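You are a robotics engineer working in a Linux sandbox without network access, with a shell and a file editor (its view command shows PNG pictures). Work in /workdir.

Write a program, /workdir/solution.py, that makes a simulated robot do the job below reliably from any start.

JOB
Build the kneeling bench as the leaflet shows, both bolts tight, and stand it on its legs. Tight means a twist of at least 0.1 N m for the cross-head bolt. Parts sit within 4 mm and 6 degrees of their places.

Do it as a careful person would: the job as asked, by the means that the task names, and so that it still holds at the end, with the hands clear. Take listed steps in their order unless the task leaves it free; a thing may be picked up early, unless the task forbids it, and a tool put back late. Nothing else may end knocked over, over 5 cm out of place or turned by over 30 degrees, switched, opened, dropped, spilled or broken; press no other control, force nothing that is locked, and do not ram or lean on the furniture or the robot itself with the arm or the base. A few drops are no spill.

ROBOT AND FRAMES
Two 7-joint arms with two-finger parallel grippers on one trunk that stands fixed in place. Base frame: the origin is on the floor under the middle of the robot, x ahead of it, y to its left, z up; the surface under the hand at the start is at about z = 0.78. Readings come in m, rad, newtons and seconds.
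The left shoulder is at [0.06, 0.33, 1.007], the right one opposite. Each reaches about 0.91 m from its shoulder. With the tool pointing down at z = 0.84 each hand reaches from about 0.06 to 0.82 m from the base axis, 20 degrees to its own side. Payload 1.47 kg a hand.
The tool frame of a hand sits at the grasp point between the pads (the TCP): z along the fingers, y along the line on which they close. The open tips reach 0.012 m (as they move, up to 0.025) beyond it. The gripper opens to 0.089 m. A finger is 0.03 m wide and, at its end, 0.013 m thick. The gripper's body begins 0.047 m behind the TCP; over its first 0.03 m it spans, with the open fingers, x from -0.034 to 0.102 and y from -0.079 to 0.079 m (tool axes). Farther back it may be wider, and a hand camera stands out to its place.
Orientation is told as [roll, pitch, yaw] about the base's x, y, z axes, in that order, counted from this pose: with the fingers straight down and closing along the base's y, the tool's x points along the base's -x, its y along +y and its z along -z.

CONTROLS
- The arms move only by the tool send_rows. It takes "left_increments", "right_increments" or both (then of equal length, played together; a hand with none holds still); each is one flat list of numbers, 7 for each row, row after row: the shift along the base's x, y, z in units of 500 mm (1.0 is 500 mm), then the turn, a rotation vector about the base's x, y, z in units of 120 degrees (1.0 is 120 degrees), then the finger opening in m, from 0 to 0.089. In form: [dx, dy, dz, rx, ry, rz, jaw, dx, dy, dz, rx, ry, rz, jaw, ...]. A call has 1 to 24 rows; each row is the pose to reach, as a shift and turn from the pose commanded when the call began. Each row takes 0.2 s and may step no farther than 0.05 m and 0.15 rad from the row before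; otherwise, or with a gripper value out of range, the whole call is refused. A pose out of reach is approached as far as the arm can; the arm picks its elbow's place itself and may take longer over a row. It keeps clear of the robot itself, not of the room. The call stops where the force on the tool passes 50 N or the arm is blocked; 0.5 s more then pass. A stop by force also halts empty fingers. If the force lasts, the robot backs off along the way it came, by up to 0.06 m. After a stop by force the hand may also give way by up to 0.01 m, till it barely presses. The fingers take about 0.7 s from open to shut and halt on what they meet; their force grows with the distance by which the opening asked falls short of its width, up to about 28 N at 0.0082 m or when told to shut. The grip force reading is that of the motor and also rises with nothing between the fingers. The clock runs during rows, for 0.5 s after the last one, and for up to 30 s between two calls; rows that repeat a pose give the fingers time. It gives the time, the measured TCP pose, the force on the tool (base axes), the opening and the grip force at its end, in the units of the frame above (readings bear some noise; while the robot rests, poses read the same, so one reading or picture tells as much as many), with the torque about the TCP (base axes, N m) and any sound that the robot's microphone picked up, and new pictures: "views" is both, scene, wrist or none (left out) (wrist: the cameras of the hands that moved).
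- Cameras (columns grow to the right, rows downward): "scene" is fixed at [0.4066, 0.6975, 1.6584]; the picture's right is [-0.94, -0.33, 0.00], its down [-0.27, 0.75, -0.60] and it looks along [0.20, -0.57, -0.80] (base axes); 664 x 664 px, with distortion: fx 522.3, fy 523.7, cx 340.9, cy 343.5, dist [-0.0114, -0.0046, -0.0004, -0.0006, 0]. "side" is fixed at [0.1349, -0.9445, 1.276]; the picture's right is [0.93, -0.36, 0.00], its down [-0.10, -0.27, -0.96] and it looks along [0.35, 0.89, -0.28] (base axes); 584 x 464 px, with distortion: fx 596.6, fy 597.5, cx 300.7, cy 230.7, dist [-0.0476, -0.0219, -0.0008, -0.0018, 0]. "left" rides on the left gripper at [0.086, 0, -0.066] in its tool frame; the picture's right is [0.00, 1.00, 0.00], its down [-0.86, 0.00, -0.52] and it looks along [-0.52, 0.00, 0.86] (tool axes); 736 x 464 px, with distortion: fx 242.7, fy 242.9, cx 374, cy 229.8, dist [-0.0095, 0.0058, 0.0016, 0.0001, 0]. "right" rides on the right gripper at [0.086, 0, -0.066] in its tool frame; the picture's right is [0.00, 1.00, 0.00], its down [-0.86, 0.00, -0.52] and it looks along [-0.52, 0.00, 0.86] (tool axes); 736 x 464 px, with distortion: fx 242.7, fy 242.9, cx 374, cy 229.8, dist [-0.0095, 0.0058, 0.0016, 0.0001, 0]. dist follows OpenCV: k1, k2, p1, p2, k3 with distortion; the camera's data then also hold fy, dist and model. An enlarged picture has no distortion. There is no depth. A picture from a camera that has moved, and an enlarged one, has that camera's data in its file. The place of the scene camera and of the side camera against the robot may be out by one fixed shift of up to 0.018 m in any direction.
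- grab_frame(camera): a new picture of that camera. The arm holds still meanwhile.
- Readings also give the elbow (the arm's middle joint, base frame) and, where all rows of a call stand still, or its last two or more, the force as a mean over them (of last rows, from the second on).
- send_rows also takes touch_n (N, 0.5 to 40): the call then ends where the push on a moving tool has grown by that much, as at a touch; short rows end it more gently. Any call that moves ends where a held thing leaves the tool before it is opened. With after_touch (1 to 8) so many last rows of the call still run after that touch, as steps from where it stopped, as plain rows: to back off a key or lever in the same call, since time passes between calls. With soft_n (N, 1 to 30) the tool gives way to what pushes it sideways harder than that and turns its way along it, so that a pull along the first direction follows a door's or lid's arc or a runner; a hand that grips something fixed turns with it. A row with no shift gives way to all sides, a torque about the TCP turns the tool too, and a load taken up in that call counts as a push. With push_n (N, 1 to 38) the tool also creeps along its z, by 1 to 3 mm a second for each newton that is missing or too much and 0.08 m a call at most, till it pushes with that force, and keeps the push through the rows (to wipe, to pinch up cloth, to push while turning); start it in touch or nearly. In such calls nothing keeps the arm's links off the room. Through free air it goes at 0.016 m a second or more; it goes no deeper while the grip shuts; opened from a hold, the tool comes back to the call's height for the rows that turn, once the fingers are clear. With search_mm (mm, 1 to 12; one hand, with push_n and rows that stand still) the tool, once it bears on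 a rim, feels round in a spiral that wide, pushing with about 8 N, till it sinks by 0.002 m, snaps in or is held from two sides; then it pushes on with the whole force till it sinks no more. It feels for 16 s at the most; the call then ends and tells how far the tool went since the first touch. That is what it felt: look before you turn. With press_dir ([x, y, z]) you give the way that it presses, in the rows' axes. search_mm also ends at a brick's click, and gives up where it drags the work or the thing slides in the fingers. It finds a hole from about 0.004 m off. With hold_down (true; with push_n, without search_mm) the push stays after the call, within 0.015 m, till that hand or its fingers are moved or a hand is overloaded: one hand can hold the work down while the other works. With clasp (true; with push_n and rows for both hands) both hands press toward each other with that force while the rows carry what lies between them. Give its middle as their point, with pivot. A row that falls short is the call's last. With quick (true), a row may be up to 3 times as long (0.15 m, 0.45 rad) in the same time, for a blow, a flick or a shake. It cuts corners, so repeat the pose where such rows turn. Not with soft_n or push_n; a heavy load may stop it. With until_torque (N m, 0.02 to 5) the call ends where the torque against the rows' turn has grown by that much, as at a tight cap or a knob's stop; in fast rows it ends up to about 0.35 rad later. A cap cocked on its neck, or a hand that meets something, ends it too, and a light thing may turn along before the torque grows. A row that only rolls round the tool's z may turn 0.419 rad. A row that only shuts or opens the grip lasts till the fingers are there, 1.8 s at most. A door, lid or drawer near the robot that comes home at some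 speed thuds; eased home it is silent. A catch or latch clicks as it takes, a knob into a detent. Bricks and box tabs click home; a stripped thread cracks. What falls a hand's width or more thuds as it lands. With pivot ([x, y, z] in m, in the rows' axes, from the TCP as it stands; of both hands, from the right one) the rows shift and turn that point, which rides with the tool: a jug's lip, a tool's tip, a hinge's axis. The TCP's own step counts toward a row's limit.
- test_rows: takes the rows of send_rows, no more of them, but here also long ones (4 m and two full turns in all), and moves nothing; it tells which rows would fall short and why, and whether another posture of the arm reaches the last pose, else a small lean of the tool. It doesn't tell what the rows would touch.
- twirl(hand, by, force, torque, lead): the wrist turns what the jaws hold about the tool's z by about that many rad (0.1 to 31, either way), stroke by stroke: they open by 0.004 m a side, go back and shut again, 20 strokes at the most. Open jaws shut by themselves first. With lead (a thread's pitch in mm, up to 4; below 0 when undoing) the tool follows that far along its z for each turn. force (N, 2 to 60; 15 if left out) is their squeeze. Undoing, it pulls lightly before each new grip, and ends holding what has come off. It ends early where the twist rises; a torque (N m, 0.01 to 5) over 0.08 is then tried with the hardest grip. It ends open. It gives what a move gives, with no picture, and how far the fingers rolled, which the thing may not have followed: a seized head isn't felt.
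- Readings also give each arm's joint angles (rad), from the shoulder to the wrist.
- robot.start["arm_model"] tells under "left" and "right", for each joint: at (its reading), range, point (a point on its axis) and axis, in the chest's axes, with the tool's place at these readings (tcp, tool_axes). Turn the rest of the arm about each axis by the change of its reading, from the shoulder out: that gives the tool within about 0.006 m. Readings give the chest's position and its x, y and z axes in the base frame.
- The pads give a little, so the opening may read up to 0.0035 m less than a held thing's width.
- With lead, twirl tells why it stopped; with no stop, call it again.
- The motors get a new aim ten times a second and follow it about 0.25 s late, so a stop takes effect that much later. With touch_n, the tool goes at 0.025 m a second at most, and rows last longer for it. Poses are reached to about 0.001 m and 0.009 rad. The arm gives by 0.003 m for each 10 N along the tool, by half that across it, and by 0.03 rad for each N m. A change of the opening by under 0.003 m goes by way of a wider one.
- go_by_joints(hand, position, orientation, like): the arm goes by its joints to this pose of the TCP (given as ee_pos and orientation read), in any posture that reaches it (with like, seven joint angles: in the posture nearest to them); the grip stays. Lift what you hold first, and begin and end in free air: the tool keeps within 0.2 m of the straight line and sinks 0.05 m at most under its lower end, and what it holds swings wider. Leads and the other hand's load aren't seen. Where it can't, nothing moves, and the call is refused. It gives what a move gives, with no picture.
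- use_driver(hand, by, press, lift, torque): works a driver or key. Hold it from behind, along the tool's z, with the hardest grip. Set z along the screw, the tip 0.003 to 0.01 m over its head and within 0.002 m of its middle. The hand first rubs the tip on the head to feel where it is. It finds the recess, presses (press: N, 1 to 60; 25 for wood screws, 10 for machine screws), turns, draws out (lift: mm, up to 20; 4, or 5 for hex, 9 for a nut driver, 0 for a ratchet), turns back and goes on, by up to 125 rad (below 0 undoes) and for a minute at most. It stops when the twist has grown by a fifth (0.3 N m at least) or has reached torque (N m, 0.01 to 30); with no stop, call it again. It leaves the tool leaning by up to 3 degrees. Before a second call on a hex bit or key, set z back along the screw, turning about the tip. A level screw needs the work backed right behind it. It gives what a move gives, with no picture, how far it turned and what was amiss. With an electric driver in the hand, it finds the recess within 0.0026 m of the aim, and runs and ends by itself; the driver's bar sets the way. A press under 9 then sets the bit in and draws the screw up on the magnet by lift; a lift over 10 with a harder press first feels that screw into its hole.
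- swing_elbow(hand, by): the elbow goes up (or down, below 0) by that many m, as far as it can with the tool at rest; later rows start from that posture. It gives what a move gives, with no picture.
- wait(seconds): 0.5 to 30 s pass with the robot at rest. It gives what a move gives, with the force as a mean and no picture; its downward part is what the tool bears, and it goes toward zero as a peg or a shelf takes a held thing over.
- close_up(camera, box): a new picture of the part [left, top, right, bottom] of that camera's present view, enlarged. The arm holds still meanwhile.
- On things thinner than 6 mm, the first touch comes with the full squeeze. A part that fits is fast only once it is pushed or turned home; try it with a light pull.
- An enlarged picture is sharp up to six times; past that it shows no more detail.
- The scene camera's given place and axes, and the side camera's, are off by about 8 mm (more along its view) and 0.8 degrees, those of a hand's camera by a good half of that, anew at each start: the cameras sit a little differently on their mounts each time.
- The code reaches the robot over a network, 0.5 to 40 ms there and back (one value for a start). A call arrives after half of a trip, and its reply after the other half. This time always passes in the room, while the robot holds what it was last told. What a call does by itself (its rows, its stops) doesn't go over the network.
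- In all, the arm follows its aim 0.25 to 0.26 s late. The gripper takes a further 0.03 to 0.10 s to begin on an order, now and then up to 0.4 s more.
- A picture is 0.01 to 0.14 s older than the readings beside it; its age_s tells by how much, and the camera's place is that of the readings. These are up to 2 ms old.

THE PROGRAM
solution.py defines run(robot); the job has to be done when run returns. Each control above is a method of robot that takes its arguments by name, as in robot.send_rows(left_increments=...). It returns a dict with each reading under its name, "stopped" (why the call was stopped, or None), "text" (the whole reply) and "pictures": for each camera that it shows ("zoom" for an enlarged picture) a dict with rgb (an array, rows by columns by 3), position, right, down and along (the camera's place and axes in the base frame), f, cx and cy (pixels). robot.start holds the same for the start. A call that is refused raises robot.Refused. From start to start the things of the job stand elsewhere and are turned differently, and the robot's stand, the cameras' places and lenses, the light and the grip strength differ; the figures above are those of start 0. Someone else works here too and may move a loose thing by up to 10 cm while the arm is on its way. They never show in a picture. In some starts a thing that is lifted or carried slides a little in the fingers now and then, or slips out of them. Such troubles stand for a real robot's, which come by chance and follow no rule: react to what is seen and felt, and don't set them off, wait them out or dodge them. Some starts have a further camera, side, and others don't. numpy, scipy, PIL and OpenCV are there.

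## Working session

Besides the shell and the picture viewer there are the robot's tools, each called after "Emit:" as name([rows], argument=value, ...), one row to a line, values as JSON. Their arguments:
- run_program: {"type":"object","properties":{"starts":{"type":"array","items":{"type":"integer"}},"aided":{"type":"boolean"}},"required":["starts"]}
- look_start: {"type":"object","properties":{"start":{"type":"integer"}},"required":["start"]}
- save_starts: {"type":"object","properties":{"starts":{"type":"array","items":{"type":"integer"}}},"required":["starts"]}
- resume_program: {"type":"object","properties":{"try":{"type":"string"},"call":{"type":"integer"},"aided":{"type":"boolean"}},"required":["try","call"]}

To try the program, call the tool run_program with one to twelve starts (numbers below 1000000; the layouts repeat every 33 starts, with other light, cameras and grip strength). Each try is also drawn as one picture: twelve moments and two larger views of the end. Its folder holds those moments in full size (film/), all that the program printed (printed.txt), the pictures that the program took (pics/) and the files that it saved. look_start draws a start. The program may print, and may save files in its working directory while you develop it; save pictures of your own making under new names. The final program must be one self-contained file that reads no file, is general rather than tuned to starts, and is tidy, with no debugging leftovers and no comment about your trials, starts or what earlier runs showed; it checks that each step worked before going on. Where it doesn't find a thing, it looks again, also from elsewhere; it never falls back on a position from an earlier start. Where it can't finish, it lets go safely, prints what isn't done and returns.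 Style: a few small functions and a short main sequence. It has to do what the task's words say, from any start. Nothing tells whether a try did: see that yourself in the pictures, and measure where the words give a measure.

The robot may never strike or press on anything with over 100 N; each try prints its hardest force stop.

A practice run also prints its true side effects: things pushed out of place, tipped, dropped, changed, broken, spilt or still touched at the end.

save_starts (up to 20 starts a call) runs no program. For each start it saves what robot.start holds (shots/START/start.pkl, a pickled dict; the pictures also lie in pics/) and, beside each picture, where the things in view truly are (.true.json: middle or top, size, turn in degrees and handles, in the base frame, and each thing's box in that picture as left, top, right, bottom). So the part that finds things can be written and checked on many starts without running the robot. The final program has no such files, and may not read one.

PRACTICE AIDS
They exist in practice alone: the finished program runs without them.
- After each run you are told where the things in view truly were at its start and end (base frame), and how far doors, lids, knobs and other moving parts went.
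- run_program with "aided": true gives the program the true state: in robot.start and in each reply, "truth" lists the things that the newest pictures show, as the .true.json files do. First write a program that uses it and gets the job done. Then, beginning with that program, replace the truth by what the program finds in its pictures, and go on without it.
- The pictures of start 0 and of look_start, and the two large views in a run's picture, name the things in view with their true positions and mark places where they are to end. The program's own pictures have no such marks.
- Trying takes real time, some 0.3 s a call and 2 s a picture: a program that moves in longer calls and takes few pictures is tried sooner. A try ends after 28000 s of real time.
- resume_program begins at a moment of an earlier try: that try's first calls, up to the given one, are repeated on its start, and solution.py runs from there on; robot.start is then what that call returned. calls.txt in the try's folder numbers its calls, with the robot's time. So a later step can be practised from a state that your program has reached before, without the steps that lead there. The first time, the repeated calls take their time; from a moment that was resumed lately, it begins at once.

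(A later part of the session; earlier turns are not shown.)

```bash
cd /workdir; cat src/e_fit.py src/f_sight.py
```

```text
# ---------------------------------------------------------------- fitting a thing's outline to pictures

BY_CHANCE, SURE = 0.25, 0.45


def silhouette(view, part, motion, blockers):
    """The visible points of a part's outline and marks once it is moved, with the directions that lead out."""
    looks, pose = part.kind.looks, motion @ part.pose
    points, tangents, *faces = placed(looks.edges, pose).transpose(1, 0, 2)
    rays = unit(points - view.camera.p)
    outward = unit(cross(tangents, rays))
    outward *= np.sign((outward * (faces[0] + faces[1])).sum(1))[:, None]
    keep = (faces[0] * rays).sum(1) * (faces[1] * rays).sum(1) < 0
    points, outward = (points + looks.rounding * outward)[keep], outward[keep]
    marks, tangents, normals, _ = placed(looks.marks, pose).transpose(1, 0, 2)
    rays = unit(marks - view.camera.p)
    keep = (normals * rays).sum(1) < -0.2
    points, outward = np.r_[points, marks[keep]], np.r_[outward, unit(cross(tangents, rays))[keep]]
    keep = view.shows(points, blockers)
    return points[keep], outward[keep]


def edge_profiles(view, points, outward, reach, tone):
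    """How much each place on lines across the outline looks like an edge (of a tone, if given); with the steps."""
    steps = np.maximum(reach / 44, 0.6 * length(points - view.camera.p) / view.f[0])
    lines = points[:, None] + (steps[:, None] * np.arange(-48, 49))[..., None] * outward[:, None]
    colours = np.exp(view.sample(view.colours, lines))
    drop = np.nan_to_num(ndimage.correlate1d(colours, [0.2, 0.4, 0.4, 0, -0.4, -0.4, -0.2], axis=1)
                         / ndimage.correlate1d(colours, np.ones(17) / 17, axis=1))
    contrast = length(drop) / 0.2
    if tone is None:
        return contrast / (0.6 + contrast) * np.square(contrast / (ndimage.maximum_filter1d(contrast, 7) + 1e-9)), steps
    return 0.6 * (drop @ tone) / (1 + np.abs(drop @ tone)) + 0.4 * contrast / (1 + contrast), steps


@functools.lru_cache
def trial_moves(count):
    """Trial weights for so many motions: none, each motion by itself, and a fixed scatter of mixtures."""
    single = (np.linspace(-1, 1, 16)[:, None, None] * np.eye(count)).reshape(-1, count)
    scatter = np.random.default_rng(0).uniform(-1, 1, (400 * count, count))
    return np.concatenate([np.zeros((1, count)), single, scatter, scatter[::3] / 2])


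def fit(rig, views, parts, motions, pivot, rounds=9, toned=False):
    """Move parts together until their outlines lie on edges in the pictures; gives motion, match and points seen.

    Each row of motions is the farthest shift and turn (about a pivot) to try in one direction."""
    motion, trials = Pose(), trial_moves(len(motions))
    for scale in 0.62 ** np.arange(rounds):
        score, count = np.zeros(len(trials)), 0
        for view, part in itertools.product(views, parts):
            others = [placed(other.boxes, motion) if other in parts else other.boxes
                      for other in rig.parts[1:] if other is not part]
            points, outward = silhouette(view, part, motion, np.concatenate(others + [np.zeros((0, 4, 3))]))
            if len(points):
                slopes = scale * np.c_[outward, cross(points - motion @ pivot, outward)] @ motions.T
                tone = part.kind.looks.tone if toned else None
                table, steps = edge_profiles(view, points, outward, np.abs(slopes).sum(1), tone)
                slack = np.median(np.maximum(np.abs(slopes).sum(1) / 7, 0.0004) / steps)
                table = ndimage.gaussian_filter1d(ndimage.maximum_filter1d(table, 1 + 2 * int(slack)), 0.3 + slack / 2)
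                places = (trials @ (slopes / steps[:, None]).T + 48 + 97 * np.arange(len(points))).astype(np.float32)
                whole, table = places.astype(int), table.ravel()
                score += (table[whole] + (places - whole) * (table[whole + 1] - table[whole])).sum(1)
                count += len(points)
        best = np.argmax(score - 0.002 * count * scale * length(trials))
        step = scale * trials[best] @ motions
        motion = motion.turned(step[3:], motion @ pivot) + step[:3]
    return motion, score[best] / (count + 10), count


def shifts(*vectors):
    return np.c_[vectors, np.zeros((len(vectors), 3))]


def turns(*vectors):
    return np.c_[np.zeros((len(vectors), 3)), vectors]


def level_motions(reach, spin):
    return np.r_[shifts(X * reach, Y * reach), turns(UP * spin)]


def all_motions(reach, swing):
    return np.r_[shifts(*np.eye(3) * reach), turns(*np.eye(3) * swing)]


def grid(frame, half, step):
    """Points on a frame's x-y plane, with rows along x."""
    xs, ys = (np.arange(-round(h / step), round(h / step) + 1) * step for h in np.broadcast_to(half, 2))
    return frame.p + xs[:, None, None] * frame.x + ys[None, :, None] * frame.y


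def edge_field(views, points, tone, blockers):
    """What the views show on a level grid: the tone, its fall and the contrast's axis (as complex numbers)."""
    field, seen = np.zeros((3, *points.shape[:2]), np.complex64), 1
    for view in views:
        colours = view.sample(view.colours, points)
        shown = view.shows(points[::3, ::3], blockers).repeat(3, 0).repeat(3, 1)
        colours[~shown[:len(points), :points.shape[1]]] = np.nan
        falls = np.gradient(cv2.GaussianBlur(colours, (5, 5), 0.9), axis=(0, 1))
        fall = -3 * np.nan_to_num(falls[0] + 1j * falls[1])
        toned, contrast = fall @ tone, np.square(fall / 0.2).sum(2)
        excess = np.nan_to_num(colours @ tone - view.table_tone(tone))
        field += [np.clip(np.minimum(excess - 0.5, 8 - excess), 0, 1),
                  0.6 * toned / (1 + np.abs(toned)), 0.4 * contrast / (1 + np.abs(contrast))]
        seen = seen + ~np.isnan(colours[..., 0])
    return field / seen


def top_rim(part):
    """The height of the rim of a part's top face, and as complex numbers its points and their ways outward."""
    points, tangents, *faces = placed(part.kind.looks.edges, part.pose).transpose(1, 0, 2)
    keep = (faces[0][:, 2] > 0.3) != (faces[1][:, 2] > 0.3)
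    outward = unit(cross(tangents, UP))
    outward *= np.sign((outward * (faces[0] + faces[1])).sum(1))[:, None]
    places = points + part.kind.looks.rounding * outward - part.middle
    return points[keep, 2].mean(), places[keep] @ [1, 1j, 0], outward[keep] @ [1, 1j, 0]


def guesses(rig, views, part, area, half, count, untoned=0.0):
    """The likeliest poses for a part, shifted and turned about the vertical within an area."""
    height, rim, outward = top_rim(part)
    step = np.clip(min(np.abs(rim).max() / 6, np.abs(rim).min() / 2), 0.0015, 0.004)
    pad = int(np.abs(rim).max() / step) + 5
    points = grid(area.at_height(height), np.add(half, pad * step), step)
    field = edge_field(views, points, part.kind.looks.tone, rig.boxes(part)[1:])
    field = ndimage.gaussian_filter(np.array([field[0].real, *field[1:].real, *field[1:].imag]), (0, 0.8, 0.8))
    points, best, best_yaw = points[pad:-pad, pad:-pad], -1.0, 0.0

    def shifted(layers, place):
        i, j = (pad + round(value / step) for value in (place.real, place.imag))
        return layers[..., i:i + points.shape[0], j:j + points.shape[1]]

    for yaw in np.arange(-np.pi / 2, np.pi / 2, 1.5 / (pad - 2)) if np.ptp(np.abs(rim)) > step else [0]:
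        spin, score = np.exp(1j * (yaw - heading(area.x))), 0
        for way in np.unique(np.round(outward, 1)):
            ways = np.array([way * spin, (way * spin) ** 2])
            response = np.tensordot(np.float32([*ways.real, *ways.imag]), field[1:], 1)
            score = score + sum(shifted(response, place * spin) for place in rim[np.round(outward, 1) == way])
        inside, outside = (np.mean([shifted(field[0], place * spin) for place in places[::3]], axis=0)
                           for places in (0.6 * rim, rim + 3 * step * outward))
        score *= np.maximum(inside - 0.7 * outside, 0) + untoned
        best, best_yaw = np.maximum(best, score), np.where(score > best, yaw, best_yaw)
    peaks = np.argwhere(best == ndimage.maximum_filter(best, 7))
    peaks = sorted(map(tuple, peaks), key=lambda peak: -best[peak])[:count]
    return [(best[peak] / len(rim), part.pose.turned(UP * best_yaw[peak], part.middle) + at_height(points[peak] - part.middle, 0))
            for peak in peaks]


def with_riders(rig, part):
    return [part] + [other for other in rig.parts if other.carrier is part and other.kind is not SHAFT]


def refit(rig, views, part, motions, rounds=9, toned=False):
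    """Fit a part, with all that rides on it, and leave it there; gives the match."""
    motion, match, _ = fit(rig, views, with_riders(rig, part), motions, part.middle, rounds, toned)
    part.put(motion @ part.pose, part.carrier)
    return match


def likeliest(rig, views, part, starts, pivot=None):
    """Fit a part from several starts (a pose, motions and a handicap) and leave it in the best; gives match and number."""
    fits = []
    for number, (pose, motions, handicap) in enumerate(starts):
        part.put(pose, part.carrier)
        motion, match, count = fit(rig, views, with_riders(rig, part), motions, part.middle if pivot is None else pivot)
        fits.append(((match - handicap - BY_CHANCE) * np.sqrt(count), match, number, motion @ pose))
    _, match, number, pose = max(fits, key=first)
    part.put(pose, part.carrier)
    return match, number


def both_ways(part, pose):
    """A pose and, unless the part would look the same, that pose turned half round the vertical."""
    same = part.kind.turns % 2 == 0 and pose.z[2] > 0.99
    return [pose] if same else [pose, pose.turned(UP * np.pi, pose @ part.kind.boxes[0][0])]


def search(rig, views, part, area, half):
    """Put a part where the views show it best within an area, at its present height; true if it is there."""
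    found = [(0.0, part.pose)]
    others = np.concatenate([other.boxes for other in rig.parts if other.kind.looks] + [np.zeros((0, 4, 3))])
    for score, guess in guesses(rig, views, part, area, half, 5):
        for pose in both_ways(part, guess):
            part.put(pose)
            match = refit(rig, views, part, level_motions(0.01, 0.012 / part.size), 5, toned=True)
            if np.all(gaps(part.boxes, others) > -0.006):
                found.append((match * np.cbrt(score), part.pose))
    part.put(max(found, key=first)[1])
    match = refit(rig, views, part, level_motions(0.005, 0.008 / part.size), toned=True)
    return len(found) > 1 and match > part.kind.looks.least


def rests_there(rig, part, pose):
    """Whether a part could stay in a pose: on the table, not inside anything, and with something under its middle."""
    own, others = placed(part.kind.boxes, pose), rig.boxes(part)
    under = Pose(at_height(own[0, 0], corners_of(own)[:, 2].min()))
    return ((rig.front.inv @ under.p)[1] < 0.1 and gaps(own, others).min() > (-0.04 if part.kind is SEAT else -0.006)
            and (part.kind is SEAT or gaps(placed(box(0.001, 0.001, 0.005), under), others).min() < 0))


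def resting_places(rig, views, part, area, half):
    """Likely poses within an area for a part that stands as it did, or rests on the table or on a low thing."""
    boxes, before = rig.boxes(part), part.pose
    tops = np.unique(np.round((boxes[:, 0, 2] + np.abs(boxes[:, 1:, 2]).sum(1)) / 0.004)) * 0.004
    tops = tops[tops < TABLE + (0.01 if part.kind is SEAT else 0.05)]
    for rest in [before] + [flat(UP * top, heading(before.x)) @ rest for rest in part.kind.rests for top in tops]:
        part.put(rest)
        poses = [pose for _, pose in guesses(rig, views, part, area, half, 40, 0.1) if rests_there(rig, part, pose)]
        yield from (pose for guess in poses[:5] for pose in both_ways(part, guess))


def search_fallen(rig, views, part, area, half):
    """Put a part where the views show it best within an area, however it has come to rest; true if it is there."""
    before, found = part.pose, []
    for pose in list(resting_places(rig, views, part, area, half)):
        part.put(pose)
        toned = refit(rig, views, part, level_motions(0.01, 0.012 / part.size), 5, toned=True)
        reach = np.clip(0.2 * part.size, 0.004, 0.02)
        motion, match, count = fit(rig, views, with_riders(rig, part), level_motions(reach, 0.008 / part.size), part.middle, 7)
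        found.append(((toned + match - 2 * BY_CHANCE) * np.sqrt(count), motion @ part.pose))
    best = [pose for _, pose in sorted(found, key=first)[::-1]] + [before]
    starts = [(best[0], level_motions(0.003, 0.003 / part.size), 0)]
    starts += [(pose, all_motions(0.015, 0.12), 0.06) for pose in best[:3 * (part.kind is not BOLT)]]
    there = likeliest(rig, views, part, starts)[0] > SURE + (-0.02 if part.kind is BOLT else 0.05)
    if not there:
        part.put(before)
    return there

# ---------------------------------------------------------------- finding things

CELL = 0.0002


def ring_mean(image, outer, inner=0.0):
    """For each cell of a patch, the mean over a ring round it."""
    n = int(outer / CELL) + 2
    r = np.hypot(*np.mgrid[-n:n + 1, -n:n + 1])
    weights = np.clip(outer / CELL - r + 0.5, 0, 1) * (np.clip(r - inner / CELL + 0.5, 0, 1) if inner else 1)
    return cv2.filter2D(image, -1, (weights / weights.sum()).astype(np.float32))


def peak(score, near, reach):
    """The point within reach, to a fraction of a cell, at which a patch round a point is greatest; and that value."""
    rim = len(score) // 2 - round(reach / CELL)
    i, j = np.add(np.unravel_index(np.argmax(score[rim:-rim, rim:-rim]), np.array(score.shape) - 2 * rim), rim)
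    fine = [0.5 * (a - c) / min(a - 2 * b + c, -1e-9) for a, b, c in (score[i - 1:i + 2, j], score[i, j - 1:j + 2])]
    return near + [*((np.array([i, j]) + np.clip(fine, -1, 1) - len(score) // 2) * CELL), 0], score[i, j]


def patch(view, near, reach):
    """The colours on a level grid round a point."""
    colours = view.sample(view.rgb.astype(np.float32), grid(flat(near), reach + 0.009, CELL))
    return np.where(np.isnan(colours), np.median(view.rgb, axis=(0, 1)).astype(np.float32), colours)


def find_insert(view, near, reach):
    """A brass ring round a dark hole, within reach of a point; gives the point and the match."""
    red, green, blue = patch(view, near, reach).transpose(2, 0, 1)
    light, yellow = np.log(red + green + blue + 30), (green - blue) / (red + 20)
    ring = ring_mean(yellow, 0.0064, 0.0048) - ring_mean(yellow, 0.0080, 0.0064)
    dark = ring_mean(light, 0.0062, 0.0042) - ring_mean(light, 0.0027)
    return peak(ring * np.clip(dark, 0, 0.6) / 0.6, near, reach)


def find_head(view, near):
    """The bright steel rim of a bolt's head close to a point; gives the point and the match."""
    steel = np.log(patch(view, near, 0.012) + 6) @ np.float32([-1, 0, 2])
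    return peak(ring_mean(steel, 0.0051, 0.0036) - ring_mean(steel, 0.0067, 0.0051), near, 0.012)


def find_hole(view, near):
    """The dark hole in the tool block close to a point; gives the point and the match."""
    light = np.log(patch(view, near, 0.02).sum(2) + 30)
    return peak(ring_mean(light, 0.0075, 0.005) - ring_mean(light, 0.004), near, 0.02)


def agreed(views, finder, near, least):
    """Where several views agree on a feature, close to a point and at its height."""
    points = [point for view in views for point, match in [finder(view, near)] if match > least]
    if len(points) < 2 or np.ptp(points, axis=0).max() > 0.006:
        raise Trouble("the place for the driver's tip is not to be seen")
    return np.mean(points, axis=0)


def keeps_its_turn(hand):
    """Whether a hand has a load and sees the table as it is, so that it need not swing the load to look."""
    return hand.held is not None and (hand.pose @ hand.mount).z[2] < -0.6


def look_down(rig, point):
    """A wide and an enlarged picture of the table round a point, by the hand that has a load or else the nearer one."""
    hand = min(rig.hands, key=lambda hand: length(point - hand.shoulder) - bool(hand.held))
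    tool = tool_down(at_height(point, 1.15), heading(point - hand.shoulder), 0.54)
    if keeps_its_turn(hand):
        tool = Pose(at_height(point, 1.19), hand.pose.R)
    tool = hand.drawn_in(tool + -0.04 * at_height(tool.x, 0), 0.03)
    if strain(hand, [tool], hand.jaw, hand.obstacles(hand)) < np.inf:
        travel(hand, tool)
    return [hand.look(), hand.look(at_height(point, TABLE) + 0.04 * unit(at_height(hand.pose.x, 0)), 0.2)]


def find(rig, views, part, area, half, how=search):
    """Search an area for a part, with more pictures from other places for as long as it does not show."""
    for spot in ((0, 0), (0.5, 0.3), (-0.5, 0.3), (0.4, -0.4), (-0.4, -0.4), None):
        if how(rig, views, part, area, half):
            return
        if spot:
            views += look_down(rig, area @ [*np.multiply(spot, half), 0])
    raise Trouble(f"the {part.kind.name} is not to be seen")


def see_inserts(hand, reach):
    """The view, the place on the seat and the point in the room of each insert that the hand sees."""
    seat, seen = hand.rig.seat, []
    for insert in INSERTS:
        view = hand.look(seat.pose @ insert, 0.025)
        point, match = find_insert(view, seat.pose @ insert, reach)
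        blockers = np.concatenate([part.boxes for part in hand.rig.parts if part is not seat])
        if match > 0.03 and view.shows(point + 0.008 * np.array([X, -X, Y, -Y]), blockers).all():
            seen.append((view, insert, point))
    return seen


def calibrate(hand):
    """Find how the hand's camera sits on its mount, and the seat, from several views of the two inserts."""
    seat, seen = hand.rig.seat, []

    def errors(x):
        pose = flat([x[6], x[7], SEAT_TOP + x[9]], x[8])
        for view, _, _ in seen:
            view.adjust(x[:6])
        misses = [1000 * (view.pixels(pose @ insert) - pixel) / view.f for view, insert, pixel in seen]
        return np.r_[np.ravel(misses), 1500 * x[9], 100 * x[:3], 70 * x[3:6]]

    for along, height, yaw in ((0.15, 0.27, 0), (-0.15, 0.27, 0), (0, 0.25, -1.3 * hand.sign),
                               (0, 0.05, -1.35), (0, 0.05, 1.35)):
        pose = tool_down(seat.pose @ [along * hand.sign, 0, height], heading(-seat.pose.y) + yaw)
        if height < 0.1 and strain(hand, [pose], OPEN, hand.rig.boxes()) == np.inf:
            continue
        travel(hand, hand.drawn_in(pose))
        seen += [(view, insert, view.pixels(point)) for view, insert, point in see_inserts(hand, 0.022)]
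        if len(seen) < 2:
            raise Trouble("the seat's inserts are not to be seen")
        start = np.r_[hand.fix, seat.pose.p[:2], heading(seat.pose.x), 0]
        result = least_squares(errors, start, x_scale=0.001, loss="soft_l1", f_scale=2.0)
        hand.fix = result.x[:6]
        seat.put(flat([*result.x[6:8], SEAT_TOP], result.x[8]))


def find_seat(rig):
    views = [hand.look() for hand in rig.hands]
    for hand in rig.hands:
        hand.move(hand.drawn_in(hand.pose.at_height(max(hand.pose.p[2], 1.1))))
    seat = Part(SEAT, rig.front)
    find(rig, views, seat, rig.front, (0.45, 0.25))
    rig.parts.append(seat)
    rig.front = seat.pose
    for hand in rig.hands[::-1]:
        calibrate(hand)


def survey(rig):
    """Find all the other things, which stand behind and beside the seat."""
    spots = ((0.38, 0.0), (0.28, -0.2), (0.14, -0.2), (0.03, -0.12), (-0.16, -0.15))
    views = [view for spot in spots for view in look_down(rig, rig.front @ [*spot, 0])]
    for kind, height in ((MAT, TABLE), (POWER_DRIVER, DRIVER_TIP), (DRIVER, DRIVER_TIP), (LEG, LEG_FOOT), (LEG, LEG_FOOT),
                         (BAR, TABLE + 0.009), (BOLT, TABLE + 0.039), (BOLT, TABLE + 0.039)):
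        part = Part(kind, flat(UP * height))
        find(rig, views, part, rig.front @ Pose([0.1, -0.2, 0]), (0.45, 0.32))
        rig.parts.append(part)
    left, right = sorted((leg.pose.p for leg in rig.all(LEG)), key=lambda point: -point @ rig.front.x)
    driver, beside = rig.one(DRIVER), rig.one(POWER_DRIVER).pose.p
    rig.parts += [Part(HOLDER, flat(at_height(left + 0.06 * unit(right - left), TABLE), heading(right - left))),
                  Part(TOOL_BLOCK, flat(at_height((driver.pose.p + beside) / 2, TABLE), heading(beside - driver.pose.p))),
                  Part(SHAFT, driver.pose)]
    rig.one(SHAFT).put(driver.pose, driver)
    rig.driver_home = driver.pose


# ---------------------------------------------------------------- keeping track of things

def belongs(rig, part):
    """Whether a part is where the leaflet puts it on the seat; for the bar, at least through one leg."""
    local = rig.seat.pose.inv @ part.pose
    if part.kind is LEG:
        foot = np.array([LEG.lead, np.negative(LEG.lead)])
        return any(length(local @ foot - foot - slot).max() < 0.007 for slot in SLOTS) and local.z[2] > 0.98
    if part.kind is BAR and abs(local.x[0]) > 0.98:
        to_legs = (SLOTS[:, 0] - local.p[0]) / local.x[0]
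        return any(abs(far) < 0.19 and length((local @ (far * X) - UP * MORTISE)[1:]) < 0.009 for far in to_legs)
    return part.kind is BOLT and length(local.p - INSERTS - UP * 0.035).min() < 0.007 and local.z[2] > 0.95


def find_in_bench(rig, views, part, reach, least):
    """Try the poses that a part can keep in the bench, within reach of its last place; true if it is in one."""
    seat, before = rig.seat, part.pose
    nests = [seat.pose @ nest for nest in part.kind.nests if length(seat.pose @ nest.p - before.p) < reach]
    if not nests or (part.kind is BOLT and part.fitted):
        nests = [before]
    play = np.r_[shifts(seat.pose.x * (0.007 if part.kind is BAR else 0.002), seat.pose.y * 0.002), turns(UP * 0.015)]
    match, number = likeliest(rig, views, part, [(nest, play, 0) for nest in nests])
    if match < least:
        part.put(before, part.carrier)
    else:
        part.put(nests[number] if part.kind is LEG else part.pose)
        part.put(part.pose, seat if belongs(rig, part) else None)
    return match >= least


def locate(rig, part, views=()):
    """Find a part that has left its place, however it has come to rest nearby."""
    part.lost, area = True, flat(part.middle, heading(rig.front.x))
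    views = [*views, *(view for side in (0.07, -0.07) for view in look_down(rig, area @ (side * X)))]
    if not (part.kind.nests and find_in_bench(rig, views, part, 0.1, SURE + 0.08)):
        find(rig, views, part, area, 0.2, search_fallen)
        part.put(part.pose, rig.seat if belongs(rig, part) else None)
    part.lost = False


def sight(hand, part):
    """Check the place of a part from above its grip."""
    views = [hand.look(), hand.look(corners_of(part.boxes), 0.02)]
    spin = 0 if part.kind.turns > 4 and part.pose.z[2] > 0.9 else min(0.2, 0.014 / part.size)
    if refit(hand.rig, views, part, level_motions(0.012, spin), 10) < SURE:
        locate(hand.rig, part, views)


def sight_held(hand):
    """See whether the held part has slid down or turned between the pads."""
    part, tool = hand.held, hand.pose
    (across, down, pitch), before, pads, up = part.kind.slip, part.pose, tool @ (0.012 * UP), way_up(tool)
    views = [hand.look(), hand.look(before @ [part.kind.lead, np.multiply(part.kind.lead, (1, -1, 1))], 0.04)]
    play = np.r_[shifts(tool.y * 0.002), turns(tool.x * 0.015, tool.z * 0.015)]
    step = min(pitch, 0.007 / length(before @ part.kind.lead - pads))
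    slips = np.r_[shifts(up * down, cross(tool.y, up) * across), turns(tool.y * step), play / 3]
    doubt = 0.09 if part.kind is LEG or part.kind is BOLT else 0.02  # these two show little of their pitch
    starts = [(before, play, 0), (before, np.r_[slips[:1], play / 2], 0.03)]
    starts += [(before.turned(tool.y * k * step, pads), slips, doubt) for k in range(-int(pitch / step), int(pitch / step) + 1)]
    match, slid = likeliest(hand.rig, views, part, starts, pads)
    motion = part.pose @ before.inv if slid else Pose()
    shift, swing = motion @ pads - pads, turn_vector(motion.R) @ tool.y
    part.put(before.turned(tool.y * swing, pads) + (shift - (shift @ tool.y) * tool.y), hand)
    if match < 0.38:
        part.lost = True
        raise Trouble(f"the {part.kind.name} has turned in the fingers")


def seat_stays(hand):
    """Whether the seat still looks best where it is thought to be."""
    rig, views = hand.rig, [hand.look()]
    here, near = (fit(rig, views, [rig.seat] + rig.fitted(LEG), level_motions(reach, 5 * reach), rig.seat.middle)[1]
                  for reach in (0.001, 0.012))
    return here > max(near - 0.04, SURE - 0.05)


def sight_seat(hand, views):
    """Check the seat's place by its outline and, where they show, by its inserts."""
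    rig, seat = hand.rig, hand.rig.seat
    motion, match, _ = fit(rig, views, [seat] + rig.fitted(LEG), level_motions(0.01, 0.05), seat.middle, 10)
    if match < SURE:
        return locate(rig, seat, views)
    seat.put(motion @ seat.pose)
    seen = see_inserts(hand, 0.005)
    if len(seen) == 2:
        seat.put(flat(at_height((seen[0][2] + seen[1][2]) / 2, SEAT_TOP), heading(seen[1][2] - seen[0][2])))
    elif seen:
        seat.put(seat.pose + (seen[0][2] - seat.pose @ seen[0][1]))


def inspect(hand, kind=None):
    """Look the work over from above: where the seat is, and whether the parts of a kind sit as they should."""
    rig, seat = hand.rig, hand.rig.seat
    for _ in range(3):
        before = seat.pose
        tool = tool_down(before @ [0.02 * hand.sign, 0.03, 0.27], heading(-before.y), 0.25)
        travel(hand, hand.drawn_in(Pose(tool.p + UP * 0.07, hand.pose.R) if keeps_its_turn(hand) else tool))
        views = [hand.look(), hand.look(before @ (INSERTS + UP * 0.03), 0.03)]
        sight_seat(hand, views)
        if seat.pose.near(before, 0.012):
            break
    for part in rig.fitted(kind):
        if not find_in_bench(rig, views, part, 0.04, SURE):
            locate(rig, part, views)


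def sight_tip(hand, target):
    """Find the held driver's shiny tip against three different grounds; gives the pictures of a target taken on the way."""
    rig, driver, tool, views, of_target = hand.rig, hand.held, hand.pose, [], []
    for side in (-0.038, 0.038, 0):
        hand.move(hand.drawn_in(tool + (side * tool.y - 0.012 * at_height(tool.x, 0)), 0.002))
        views.append(hand.look(driver.pose @ [0.02 * UP, -0.01 * UP], 0.03))
        of_target.append(hand.look(target, 0.035))
    riding = [copy.copy(views[-1]) for _ in views]
    for rider, view in zip(riding, views):
        rider.colours = view.colours
    motion, match, _ = fit(rig, riding, rig.all(SHAFT), turns(tool.y * 0.05, tool.x * 0.02), hand.pose.p)
    if match > SURE:
        driver.put(motion @ driver.pose, hand)
    return of_target
```

```bash
cd /workdir; cat src/g_steps.py
```

```text
# ---------------------------------------------------------------- picking up and putting in

def approach(rig, part, plan_for, rise):
    """Bring the best hand over a part, looking again until the part is where it was thought to be."""
    for _ in range(5):
        plan = plan_for()
        if plan.hand is None:
            part.lost = not part.carrier
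            raise Trouble(f"no hand can get at the {part.kind.name}")
        if plan.hand is part.carrier:
            return plan
        expected, tool = plan.ways[0][0], plan.ways[0][0] @ plan.grip.pose
        part.put(expected, part.carrier)
        plan.hand.jaw = plan.grip.jaw
        travel(plan.hand, tool + way_up(tool) * rise)
        above = plan.hand.pose
        if not part.fitted:
            sight(plan.hand, part)
        if part.pose.near(expected, 0.008) and plan.hand.pose.near(above, 0.002):
            return plan
    raise Trouble(f"the {part.kind.name} does not stay in its place")


def close_on(hand, part, grip):
    """Go down to a grip and shut the fingers, which centre the part between them."""
    goal, hand.wide = part.pose @ grip.pose, grip.jaw
    up = way_up(goal)
    hand.settle(goal + up * (up @ (hand.pose.p - goal.p)))
    if hand.move(goal + up * 0.002, 0.025, touch_n=6):
        raise Trouble(f"the fingers met something above the {part.kind.name}")
    hand.settle(goal)
    hand.grip(0)
    if not -0.004 < hand.opening - grip.width < 0.003:
        part.lost = True
        raise Trouble(f"the fingers did not close on the {part.kind.name}")
    error = goal.p - hand.pose.p
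    part.put(hand.pose @ grip.pose.inv + (error - (error @ goal.y) * goal.y), hand)


def pick(rig, part, plan_for, rise, lift):
    plan = approach(rig, part, plan_for, rise)
    if part.fitted:
        raise Trouble(f"the {part.kind.name} is in the bench already")
    if not part.carrier:
        close_on(plan.hand, part, plan.grip)
        plan.hand.shift(UP * lift, 0.05)
    sight_held(plan.hand)
    return plan


def bring(hand, place):
    """Carry the held part to a place in the seat's frame, and check both the seat and the hold once more there."""
    seat = hand.rig.seat
    travel(hand, seat.pose @ place @ hand.held.local.inv)
    if not seat_stays(hand):
        inspect(hand)
        travel(hand, seat.pose @ place @ hand.held.local.inv)
    sight_held(hand)


def insert(hand, goal, way, depth, offsets, force, firm):
    """Feel the held part into an opening that begins so deep before a goal; on the rim, try a little aside."""
    part, lead = hand.held, hand.held.kind.lead
    to_go = lambda: (goal @ lead - part.pose @ lead) @ way
    if hand.move((goal + -way * (depth + 0.003)) @ part.local.inv, 0.025, part.pose @ lead, touch_n=2 * force):
        raise Trouble(f"the {part.kind.name} met something early")
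    for offset in offsets:
        before = goal + (offset - way * (depth + 0.003))
        hand.settle(before @ part.local.inv, before @ lead)
        hand.shift(way * (to_go() - depth + 0.0075), 0.015, touch_n=force)
        if to_go() < depth - 0.0045:
            hand.shift(way * (to_go() + 0.001), 0.025, touch_n=firm)
            if to_go() < max(0.004, 0.15 * depth):
                return
        hand.shift(way * (to_go() - depth - 0.003))
    raise Trouble(f"the {part.kind.name} does not go in")


def let_go(hand, pose, carrier, retreat):
    """Open the fingers on a part that now rests in a pose, and draw them away."""
    part = hand.held
    hand.grip(hand.wide)
    part.put(pose, carrier)
    hand.shift(retreat)


def relay(rig, part, grips, spots, plan_from):
    """Set a part down on the seat, at the spot from which it can best be taken anew."""
    seat = rig.seat
    plan_to = lambda spot: choose(rig, part, grips, 0.06, upright_ways(part, seat.pose @ spot, 0.05))

    def cost(spot):
        total = crowding(rig, part, seat.pose @ spot + UP * 0.012)
        for plan in (plan_to, lambda spot: plan_from(seat.pose @ spot)):
            total += plan(spot).cost if total < np.inf else 0
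        return total

    spot = min(spots, key=cost)
    plan = pick(rig, part, lambda: plan_to(spot), 0.06, 0.03)
    hand, spot = plan.hand, seat.pose.inv @ plan.ways[1][0]
    bring(hand, spot + UP * 0.025)
    hand.move((seat.pose @ spot + -UP * 0.006) @ part.local.inv, 0.025, touch_n=3)
    let_go(hand, seat.pose @ spot, None, -0.05 * hand.pose.z)


def around(a, b, count):
    """Offsets in steps of two vectors, nearest first."""
    steps = sorted(itertools.product(range(-3, 4), repeat=2), key=lambda step: np.hypot(step[0], 1.1 * step[1]))
    return [i * a + j * b for i, j in steps[:1] + steps[:count]]


def moves(rig, kind, places, plan_for):
    """Parts of a kind with their places on the seat, one pair after the other until all are fitted."""
    for _ in range(6):
        parts = [part for part in rig.all(kind) if not part.fitted]
        free = [place for place in places if all(length(place - part.local.p) > 0.03 for part in rig.fitted(kind))]
        if not parts:
            return
        cost = {(i, j): min(plan_for(part, place).cost, 1e3) for i, part in enumerate(parts) for j, place in enumerate(free)}
        pairs = min((list(enumerate(order)) for order in itertools.permutations(range(len(free)), len(parts))),
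                    key=lambda pairs: sum(map(cost.get, pairs)))
        i, j = min(pairs, key=lambda pair: (not parts[pair[0]].carrier, parts[pair[0]].pose.z[2] > 0.9, cost[pair]))
        yield parts[i], free[j]
    raise Trouble(f"a {kind.name} does not stay in its place")


# ---------------------------------------------------------------- the legs

def corner_grip(side, yaw, lean):
    """A slanting grip over one of the leg's top corners, which also suits a leg that stands on its side."""
    tool = tool_down((0, 0.065 * side, 0.165 - 0.009 * side), yaw, -side * np.sign(yaw) * lean)
    return Grip(tool + 0.03 * tool.z, 8 * lean ** 2, 0.018, 0.04)


ACROSS = (np.pi / 2, -np.pi / 2)
LEG_GRIPS = ([pinch(UP * depth, yaw, lean, 0.018, 0.04) for yaw in ACROSS
              for depth, lean in ((0.117, 0), (0.12, 0.15), (0.124, 0.3), (0.12, -0.15), (0.124, -0.3), (0.13, 0.45))]
             + [corner_grip(side, yaw, lean) for side in (-1, 1) for yaw in ACROSS for lean in (0.65, 0.8, 0.95)])
MORTISE_GRIPS = [pinch(-0.005 * UP, yaw, way * np.pi / 4, 0.022, 0.029, -way * FINGER_HALF,
                       Pose(0.011 * UP, turn(Y * face))) for face in ACROSS for yaw in ACROSS for way in (-1, 1)]


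def take_deeper(hand, plan):
    """If the held leg has slid far, stand it on the seat and move the barely opened fingers down to their grip."""
    leg = hand.held
    if (leg.pose @ plan.grip.pose).p[2] < hand.pose.p[2] - 0.012:
        hand.shift(-UP * 0.04, 0.025, touch_n=2)
        leg.put(flat(leg.pose.p, heading(leg.pose.x)))
        hand.grip(0.025)
        close_on(hand, leg, plan.grip)
        hand.shift(UP * 0.031, 0.05)
        sight_held(hand)


def lower_leg(hand, goal):
    """Feel one corner of the tipped leg into its slot, draw it to the slot's end and let the other corner follow."""
    leg, tip = hand.held, goal.x * 0.08
    tipped = (goal + (0.005 * UP - 0.007 * goal.y)).turned(-tip, goal @ LEG.lead)
    insert(hand, tipped, -UP, 0.007, [k * 0.0006 * goal.x for k in (0, 1, -1, 0, 2, -2, 3, -3)], 3.5, 5)
    hand.shift(0.011 * goal.y, 0.015, touch_n=2.5)
    corner = leg.pose @ LEG.lead
    if not hand.move(leg.pose.turned(tip, corner) @ leg.local.inv, 0.025, corner, touch_n=3.5):
        hand.shift(UP * (goal.p[2] - leg.pose.p[2]), 0.015, touch_n=3.5)
    sight_held(hand)
    if (leg.pose @ LEG.lead)[2] > SEAT_TOP - 0.002:
        raise Trouble("the leg has slid up in the fingers instead of going into its slot")
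    hand.grip(0.025)


def set_legs(rig):
    """Both legs go into their slots with the tall edge away from the robot; one that lies flat is first set on edge."""
    seat = rig.seat
    plan_for = lambda leg, slot, source=None: choose(rig, leg, LEG_GRIPS, 0.075,
                                                     upright_ways(leg, seat.pose @ Pose(slot), 0.075), source=source)
    on_edge = [flat([x, 0, 0.065], yaw) @ Pose(R=turn(X * side)) @ Pose(-0.08 * UP)
               for x in (-0.05, 0.05) for yaw in np.arange(8) * np.pi / 4 for side in ACROSS]
    for leg, slot in moves(rig, LEG, SLOTS, plan_for):
        if plan_for(leg, slot).hand is None:
            relay(rig, leg, MORTISE_GRIPS, on_edge, lambda source: plan_for(leg, slot, source))
        plan = pick(rig, leg, lambda: plan_for(leg, slot), 0.075, 0.031)
        hand = plan.hand
        bring(hand, Pose(slot + UP * 0.042))
        take_deeper(hand, plan)
        lower_leg(hand, seat.pose @ Pose(slot))
        let_go(hand, seat.pose @ Pose(slot), seat, UP * 0.075)
        inspect(hand, LEG)


# ---------------------------------------------------------------- the locking bar

def bar_grips(offsets, sides, leans):
    grips = [pinch(np.array([offset, 0, -0.0055]), side, lean, 0.036, 0.046)
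             for offset in offsets for side in sides for lean in leans]
    return [grip._replace(cost=grip.cost + 30 * abs(grip.pose.p[0] - offsets[0])) for grip in grips]


TAIL_GRIPS = bar_grips([-0.1], [np.pi], [-0.18])


def slide_bar(hand, end, along):
    """Push the held bar along its mortise, with a new start wherever it rubs."""
    for _ in range(4):
        if not hand.move(hand.rig.seat.pose @ in_mortise(end, along) @ hand.held.local.inv, 0.025, touch_n=2.5):
            return


def leave_bar(hand, end):
    seat = hand.rig.seat
    let_go(hand, seat.pose @ bar_rests(end, -end * (seat.pose.inv @ hand.held.pose.p)[0]), seat, UP * 0.06)
    inspect(hand, BAR)


def thread_bar(hand, end, touching):
    """Feel the held bar's nose into the mortise that it is about to touch."""
    entered = hand.rig.seat.pose @ in_mortise(end, touching + 0.014)
    sight_held(hand)
    insert(hand, entered, entered.x, 0.014, around(0.003 * UP, 0.003 * entered.y, 5), 2.5, 2.5)


def start_bar(rig):
    """Push the bar through the first leg; if no hand can do that at once, lay it across the seat first."""
    seat, bar = rig.seat, rig.one(BAR)

    def plan_for(source=None):
        lanes = [[seat.pose @ in_mortise(end, along) for along in (FIRST_LEG - 0.02, THROUGH)] for end in (-1, 1)]
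        return choose(rig, bar, TAIL_GRIPS, 0.06, [lane for lane in lanes if crowding(rig, bar, lane[0]) < np.inf],
                      source=source)

    if plan_for().cost > (1e3 if bar.carrier else 8):
        relay(rig, bar, bar_grips((0, -0.04, -0.08, -0.11, -0.135), (0, np.pi), (0, 0.2, -0.2, 0.35)),
              [flat([0, y, 0.009], yaw) for y in (0.025, 0.045) for yaw in (0.85, 1.0, 1.15, np.pi / 2, -1.0)], plan_for)
    plan = pick(rig, bar, plan_for, 0.06, 0.025)
    hand, end = plan.hand, np.sign((seat.pose.inv @ plan.ways[1][0]).p[0])
    travel(hand, plan.ways[1][0] @ bar.local.inv)
    thread_bar(hand, end, FIRST_LEG)
    slide_bar(hand, end, THROUGH)
    leave_bar(hand, end)


def draw_bar(rig):
    """One stroke that brings the threaded bar nearer to its place, by a grip between the legs where there is room."""
    seat, bar = rig.seat, rig.one(BAR)
    if bar.local.p[0] * bar.local.x[0] > 0.01:
        bar.put(bar.alike(bar.pose)[1], seat)
    end = -np.sign(bar.local.x[0])
    along = -end * bar.local.p[0]
    goal = min(along + 0.118, 0.0 if along > THROUGH - 0.005 else SECOND_LEG - 0.01)
    middle = -(along + goal) / 2
    grips = bar_grips([middle + 0.026], [np.pi], [0]) + bar_grips([middle - 0.026], [0], [0])
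    if along < THROUGH - 0.04:
        goal, grips = THROUGH, TAIL_GRIPS
    plan = approach(rig, bar, lambda: choose(rig, bar, grips, 0.06, [[seat.pose @ in_mortise(end, goal)]]), 0.06)
    hand = plan.hand
    close_on(hand, bar, plan.grip)
    hand.settle(seat.pose @ in_mortise(end, along) @ bar.local.inv)
    if along < SECOND_LEG + 0.004 < goal:
        slide_bar(hand, end, SECOND_LEG - 0.008)
        thread_bar(hand, end, SECOND_LEG)
    slide_bar(hand, end, goal)
    if goal == 0 and length(bar.pose.p - seat.pose @ in_mortise(end, goal).p) < 0.004:
        hand.settle(seat.pose @ bar_rests(end, goal) @ bar.local.inv + UP * 0.0005)
    leave_bar(hand, end)


def fit_bar(rig):
    """The bar goes through both legs until its holes lie over the inserts."""
    bar = rig.one(BAR)
    for _ in range(8):
        holes = np.sort(bar.local @ BAR_HOLES, axis=0) - INSERTS
        if rig.fitted(BOLT) or (bar.fitted and np.abs(holes[:, 0]).max() < 0.0012 and np.abs(holes[:, 1]).max() < 0.002):
            return
        (draw_bar if bar.fitted else start_bar)(rig)
    raise Trouble("the bar's holes do not come over the inserts")


# ---------------------------------------------------------------- the bolts

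def lying_grips(height, below, leans, width, jaw):
    """Grips for a round thing that lies flat: the fingers slant toward its tip, with one corner just below its axis."""
    return [pinch(-below * UP, yaw, way * lean, width, jaw, -way * FINGER_HALF, Pose(UP * height, turn(-Y * np.pi / 2)))
            for lean in leans for yaw, way in ((np.pi, 1), (0, -1))]


BOLT_GRIPS = [pinch(-0.0075 * UP, 0, lean, 0.011, 0.024, -0.018 * lean) for lean in (0, 0.15, 0.3, 0.45)]
LYING_BOLT_GRIPS = lying_grips(-0.0025, 0.0037, (0.57, 0.78, 1.0), 0.011, 0.018)
DRIVER_GRIPS = [pinch(UP * 0.13, 0, lean, 0.028, 0.044, -0.028 * lean)
                for lean in (0, 0.15, 0.3, 0.45, -0.3, -0.45, -0.6, -0.7)]
LYING_DRIVER_GRIPS = [grip for height in (0.13, 0.165) for grip in lying_grips(height, 0.009, (0.3, 0.6, 0.9), 0.028, 0.038)]
TWIST = 0.2


def plan_bolt(rig, bolt, hole, source=None):
    """How to take a bolt to its hole; a slanting grip ends short, and the bolt slides down the rest of the way."""
    grips = BOLT_GRIPS if (source or bolt.pose).z[2] > 0.9 else LYING_BOLT_GRIPS
    for short in (0, 0.013, 0.018, 0.022):
        plan = choose(rig, bolt, grips, 0.05, upright_ways(bolt, rig.seat.pose @ Pose(hole + UP * short), 0.05), source=source)
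        if plan.hand:
            break
    return plan


def set_bolts(rig):
    """Both bolts go through the bar's holes onto the inserts; one that lies awkwardly is first laid on the seat."""
    seat = rig.seat
    holes = [at_height(hole, BOLT_LOOSE) for hole in rig.one(BAR).local @ BAR_HOLES]
    for bolt, hole in moves(rig, BOLT, holes, functools.partial(plan_bolt, rig)):
        if plan_bolt(rig, bolt, hole).hand is None:
            relay(rig, bolt, lying_grips(-0.0025, 0.0037, (-0.6, -0.3, 0.3), 0.011, 0.018),
                  [flat([0, 0.05, 0], yaw) @ BOLT.rests[1] for yaw in (0, np.pi / 2, np.pi)],
                  functools.partial(plan_bolt, rig, bolt, hole))
        plan = pick(rig, bolt, lambda: plan_bolt(rig, bolt, hole), 0.05, 0.03)
        hand, place = plan.hand, seat.pose.inv @ plan.ways[1][0]
        bring(hand, place.at_height(BOLT_LOOSE + 0.04))
        insert(hand, seat.pose @ place, -UP, BAR_TOP + 0.039 - place.p[2], around(0.0008 * X, 0.0008 * Y, 13), 2.5, 4)
        let_go(hand, seat.pose @ place.at_height(BOLT_LOOSE), seat, UP * 0.05)
        inspect(hand, BOLT)


def rolling(start, goal, spin, pivot):
    """Poses that roll the tool about a pivot; a tool that only rolls about itself may take longer steps."""
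    poses = glide(start, goal, 0.25, spin, pivot)
    only_rolls = all(length(a.p - b.p) < 0.0008 and length(a.z - b.z) < 0.01 for a, b in zip(poses, poses[1:]))
    return poses[::-2][::-1] if only_rolls else poses


def centre_on(hand, bolt):
    """Share the error by which the recess has drawn the tip aside between the driver's slant and the bolt's place."""
    driver, grip = hand.held, hand.pose.p
    miss, arm = at_height(driver.pose.p - bolt.pose.p, 0), driver.pose.p - grip
    driver.put(driver.pose.turned(cross(miss / 2, arm) / (arm @ arm), grip), hand)
    bolt.put(bolt.pose + miss / 2, bolt.carrier)
    return miss


def turn_driver(hand, bolt, angle, wait, press, **options):
    """Press the held driver on a bolt, giving way to its recess, and turn it clockwise."""
    start = hand.pose + centre_on(hand, bolt)
    poses = rolling(start, start.turned(-UP * angle, bolt.pose.p), -angle, bolt.pose.p)
    return hand.follow([start] * wait + poses + poses[-1:], push_n=press, press_dir=list(-UP), **options)


def draw_tight(hand, bolt):
    """Turn on in small steps until the twist is reached, then ease back so that the tip comes free; true if it was."""
    twist = lambda: (hand.read("moment") + cross(hand.pose.p - hand.held.pose.p, hand.read("force")))[2]
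    for _ in range(8):
        if twist() < TWIST:
            turn_driver(hand, bolt, 0.07, 2, 12)
    tight = twist() >= TWIST
    for _ in range(6):
        if twist() > 0.05:
            turn_driver(hand, bolt, -0.04, 2, 12)
    return tight


def has_slid(driver):
    """Whether the driver has slid so far down in the fingers that it needs a new grip."""
    return driver.carrier is not None and length(driver.local.p) > 0.171


def screw(hand, bolt, yaw):
    """Half turns with the driver, for as long as its tip stays on the bolt; true once the twist is reached."""
    driver, lowest = hand.held, SEAT_TOP + BAR_TOP + 0.0003
    for _ in range(16):
        above = flat(bolt.pose.p + UP * 0.005, yaw) @ driver.local.inv
        hand.follow(rolling(hand.pose, above, hand.spin_to(above), driver.pose.p))
        hand.settle(above, above @ driver.local.p)
        for angle, wait in ((0.8, 4), (np.pi - 0.8, 1)):
            resists = turn_driver(hand, bolt, angle, wait, 8, until_torque=0.12)
            if driver.pose.p[2] < lowest or length((driver.pose.p - bolt.pose.p)[:2]) > 0.005:
                return False
            if resists and draw_tight(hand, bolt):
                return True
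        centre_on(hand, bolt)
        head = max(min(bolt.pose.p[2] - PITCH / 2, driver.pose.p[2] + RECESS), SEAT_TOP + BOLT_TIGHT)
        bolt.put(bolt.pose.at_height(head), bolt.carrier)
        driver.put(driver.pose.at_height(min(driver.pose.p[2], head - RECESS / 2)), hand)
        if has_slid(driver):
            break
        lowest = driver.pose.p[2] - RECESS - 0.002
        hand.shift(UP * 0.009, 0.06)
    return False


def feel_tip(hand, bolt):
    """Touch the bar beside a bolt with the held driver, which tells how far down its tip is."""
    driver, spot = hand.held, hand.rig.seat.pose @ [0.7 * bolt.local.p[0], 0, BAR_TOP]
    hand.shift(spot + UP * 0.02 - driver.pose.p)
    if not hand.shift(-UP * 0.04, 0.025, touch_n=3):
        raise Trouble("the driver's tip does not meet the bar")
    driver.put(driver.pose.at_height(spot[2]), hand)
    hand.shift(UP * 0.025)
    hand.shift(bolt.pose.p + UP * 0.025 - driver.pose.p)


def drive(hand, bolt):
    """Drive a bolt until the twist is felt with its head down on the bar, or until the driver needs a new grip."""
    rig, driver, yaw = hand.rig, hand.held, heading(hand.held.pose.x)
    for offset in around(0.002 * unit(at_height(hand.pose.x, 0)), 0.0018 * hand.pose.y, 5):
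        feel_tip(hand, bolt)
        bolt.put(Pose(agreed(sight_tip(hand, bolt.pose.p), find_head, bolt.pose.p, 0.4) + offset, bolt.pose.R), bolt.carrier)
        twisted, pressing = screw(hand, bolt, yaw), hand.pose
        hand.shift(UP * (bolt.pose.p[2] + 0.02 - driver.pose.p[2]), 0.05)
        if twisted:
            feel_tip(hand, bolt)
            if -0.004 < (pressing @ driver.local.p)[2] - SEAT_TOP - BAR_TOP < 0.003:
                rig.tight.append(bolt)
        if bolt in rig.tight or has_slid(driver):
            return
        bring(hand, rig.seat.pose.inv @ flat(bolt.pose.p + UP * 0.03, yaw))
    raise Trouble("a bolt does not draw tight")


def put_driver_back(rig):
    driver = rig.one(DRIVER)
    grips = lambda: DRIVER_GRIPS if driver.pose.z[2] > 0.9 else LYING_DRIVER_GRIPS
    plan = pick(rig, driver, lambda: choose(rig, driver, grips(), 0.06, upright_ways(driver, rig.driver_home, 0.09)), 0.06, 0.04)
    hand, home = plan.hand, plan.ways[1][0]
    travel(hand, (home + UP * 0.09) @ driver.local.inv)
    sight_held(hand)
    hole = home @ (0.064 * UP)
    views = sight_tip(hand, hole)
    with contextlib.suppress(Trouble):  # a hand that leans far does not see the hole, and goes by where it took the driver
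        hole = agreed(views, find_hole, hole, 0.25)
    rig.driver_home = home = Pose(at_height(hole, DRIVER_TIP), home.R)
    insert(hand, home, -UP, 0.064, around(0.002 * X, 0.002 * Y, 13), 3.5, 5)
    let_go(hand, home, None, UP * 0.075)
    sight(hand, driver)


def tighten(rig):
    """The hand driver draws both bolts tight and goes back into its block."""
    driver = rig.one(DRIVER)
    over = lambda bolt: [[pose @ flat(yaw=-k * np.pi / 4) for k in range(5)] for pose in driver.alike(flat(bolt.pose.p))]
    at_home = lambda: not driver.carrier and length(driver.middle - rig.driver_home @ DRIVER.boxes[0][0]) < 0.015

    def plan_for():
        plan = choose(rig, driver, DRIVER_GRIPS, 0.085, *map(over, loose))
        return plan if plan.hand else choose(rig, driver, DRIVER_GRIPS, 0.085, over(loose[0]))

    for _ in range(8):
        loose = [bolt for bolt in rig.all(BOLT) if bolt not in rig.tight]
        loose.sort(key=lambda bolt: -length(bolt.pose.p - rig.driver_home.p))
        if not at_home() and not (loose and driver.carrier and not has_slid(driver) and plan_for().hand):
            put_driver_back(rig)
        elif loose:
            plan = pick(rig, driver, plan_for, 0.075, 0.085)
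            bring(plan.hand, rig.seat.pose.inv @ plan.ways[1][0] + UP * 0.03)
            drive(plan.hand, loose[0])
        else:
            return
    raise Trouble("the driver does not stay in the fingers or in its block")


# ---------------------------------------------------------------- turning the bench over

BAR_ROLL_GRIPS = [pinch(UP * 0.0035, yaw, lean, 0.036, 0.058) for yaw in (0, np.pi) for lean in (0, 0.2, -0.2)]
EDGE_ROLL_GRIPS = [pinch(-UP * depth, yaw, lean, 0.02, 0.042, frame=Pose([0, -0.08, -0.01], turn(X * np.pi / 2)))
                   ._replace(cost=3 * lean ** 2) for yaw in (0, np.pi)
                   for depth, lean in ((0.056, 0), (0.05, 0.25), (0.05, -0.25), (0.044, 0.5), (0.044, -0.5))]


def can_follow(hand, poses):
    sparse = [poses[round(k)] for k in np.linspace(0, len(poses) - 1, 24)]
    return "every row is in reach" in hand.rig.robot.test_rows(**hand.rows(sparse))["text"]


def roll_angle(seat):
    return np.arctan2(-seat.pose.y[2], seat.pose.z[2])


def ground(seat):
    """The place on the table over which the bench is centred."""
    return flat(at_height((seat.pose @ rolled(roll_angle(seat)).inv).p, TABLE), heading(seat.pose.x))


def roll_poses(seat, shift, yaw, end):
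    """The seat's poses as it rolls on to an angle, just clear of the table; the place shifts and turns early on."""
    early = np.clip(np.linspace(0, 4, 29), 0, 1)
    angles = np.interp(np.arange(29), [4 * (length(shift) > 0), 28], [roll_angle(seat), end])
    return [ground(seat) @ flat(share * shift, share * yaw) @ rolled(angle, 0.007) for share, angle in zip(early, angles)]


def roll_options(rig, end, grips, back):
    """Ways to roll the bench on to an angle that touch nothing: cost, hand, grip and where it goes."""
    bench, others = rig.riders(rig.seat), rig.boxes(rig.seat)[1:]
    for along, across, yaw in itertools.product((0, 0.04, -0.04, 0.07), (0, -0.02, -0.04, 0.02), (0, 0.15, -0.15)):
        shift = np.array([along, across, 0])
        poses = roll_poses(rig.seat, shift, yaw, end)[::4]
        free = gaps(np.concatenate([placed(bench, pose) for pose in poses[1:]]), others)
        if free.min() < 0.004:
            continue
        for hand, grip in itertools.product(rig.hands, grips):
            tool = [pose @ grip.pose for pose in poses]
            tool += [tool[0] + UP * 0.08, tool[-1] @ Pose(-UP * back)]
            reach = min(hand.spare_reach(pose) for pose in tool)
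            room = gaps(np.concatenate([hand.boxes(pose, 0.05) for pose in tool]), others)
            if reach > 0.005 and room.min() > 0.004:
                cost = grip.cost + (0.03 / reach) ** 2 + np.sum((0.01 / free) ** 2) + (hand.roll(tool[0]) / 2.3) ** 4
                yield cost + 12 * length(shift) + 100 * max(across, 0) + 5 * abs(yaw), hand, grip, shift, yaw


def way_out(hand, pose, back):
    """Poses that draw the open fingers back off the bench, and then up while they swing to point down."""
    free = pose @ Pose(-UP * back)
    return glide(pose, free, 0.05) + glide(free, hand.drawn_in(tool_down(at_height(free.p, TRAVEL), tool_yaw(free))), 0.12)


def plan_roll(rig, end, grips, back):
    """The best way to roll the bench that the arm can follow; its ways are the seat's pose and where the bench goes."""
    for hand in rig.hands:
        park(hand)
    for cost, hand, grip, shift, yaw in sorted(roll_options(rig, end, grips, back), key=first)[:80]:
        hand.jaw = grip.jaw
        tool = [pose @ grip.pose for pose in roll_poses(rig.seat, shift, yaw, end)]
        if can_follow(hand, route(hand, tool[0] + UP * 0.08) + tool + way_out(hand, tool[-1], back + 0.015)):
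            return Plan(cost, hand, grip, [[rig.seat.pose], (shift, yaw)])
    raise Trouble("no hand can turn the bench")


def roll_bench(rig, end, short, grips, back):
    """Lift the bench a little, roll it almost to its next resting angle, set it down and look at it."""
    seat = rig.seat
    _, hand, grip, (_, (shift, yaw)) = approach(rig, seat, lambda: plan_roll(rig, end - short, grips, back), 0.08)
    path, rests = roll_poses(seat, shift, yaw, end - short), ground(seat) @ flat(shift, yaw) @ rolled(end)
    close_on(hand, seat, grip)
    hand.settle(path[0] @ seat.local.inv)
    hand.follow([pose @ seat.local.inv for pose in path[1:]])
    hand.shift(-UP * 0.03, 0.02, touch_n=6)
    hand.grip(hand.wide)
    seat.put(rests)
    hand.follow(way_out(hand, hand.pose, back))
    views = look_down(rig, seat.middle)
    if refit(rig, views, seat, level_motions(0.025, 0.08), 11) < SURE:
        locate(rig, seat, views)


def stand_up(rig):
    """Two quarter turns toward the robot: by the bar onto its side, then by the seat's edge onto its legs."""
    for _ in range(5):
        if rig.seat.pose.z[2] > 0.5:
            roll_bench(rig, ON_SIDE, 0.05, BAR_ROLL_GRIPS, 0.04)
        elif rig.seat.pose.z[2] > -0.5:
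            roll_bench(rig, STANDING, 0.015, EDGE_ROLL_GRIPS, 0.065)
        else:
            return
    raise Trouble("the bench does not stay on its legs")
```

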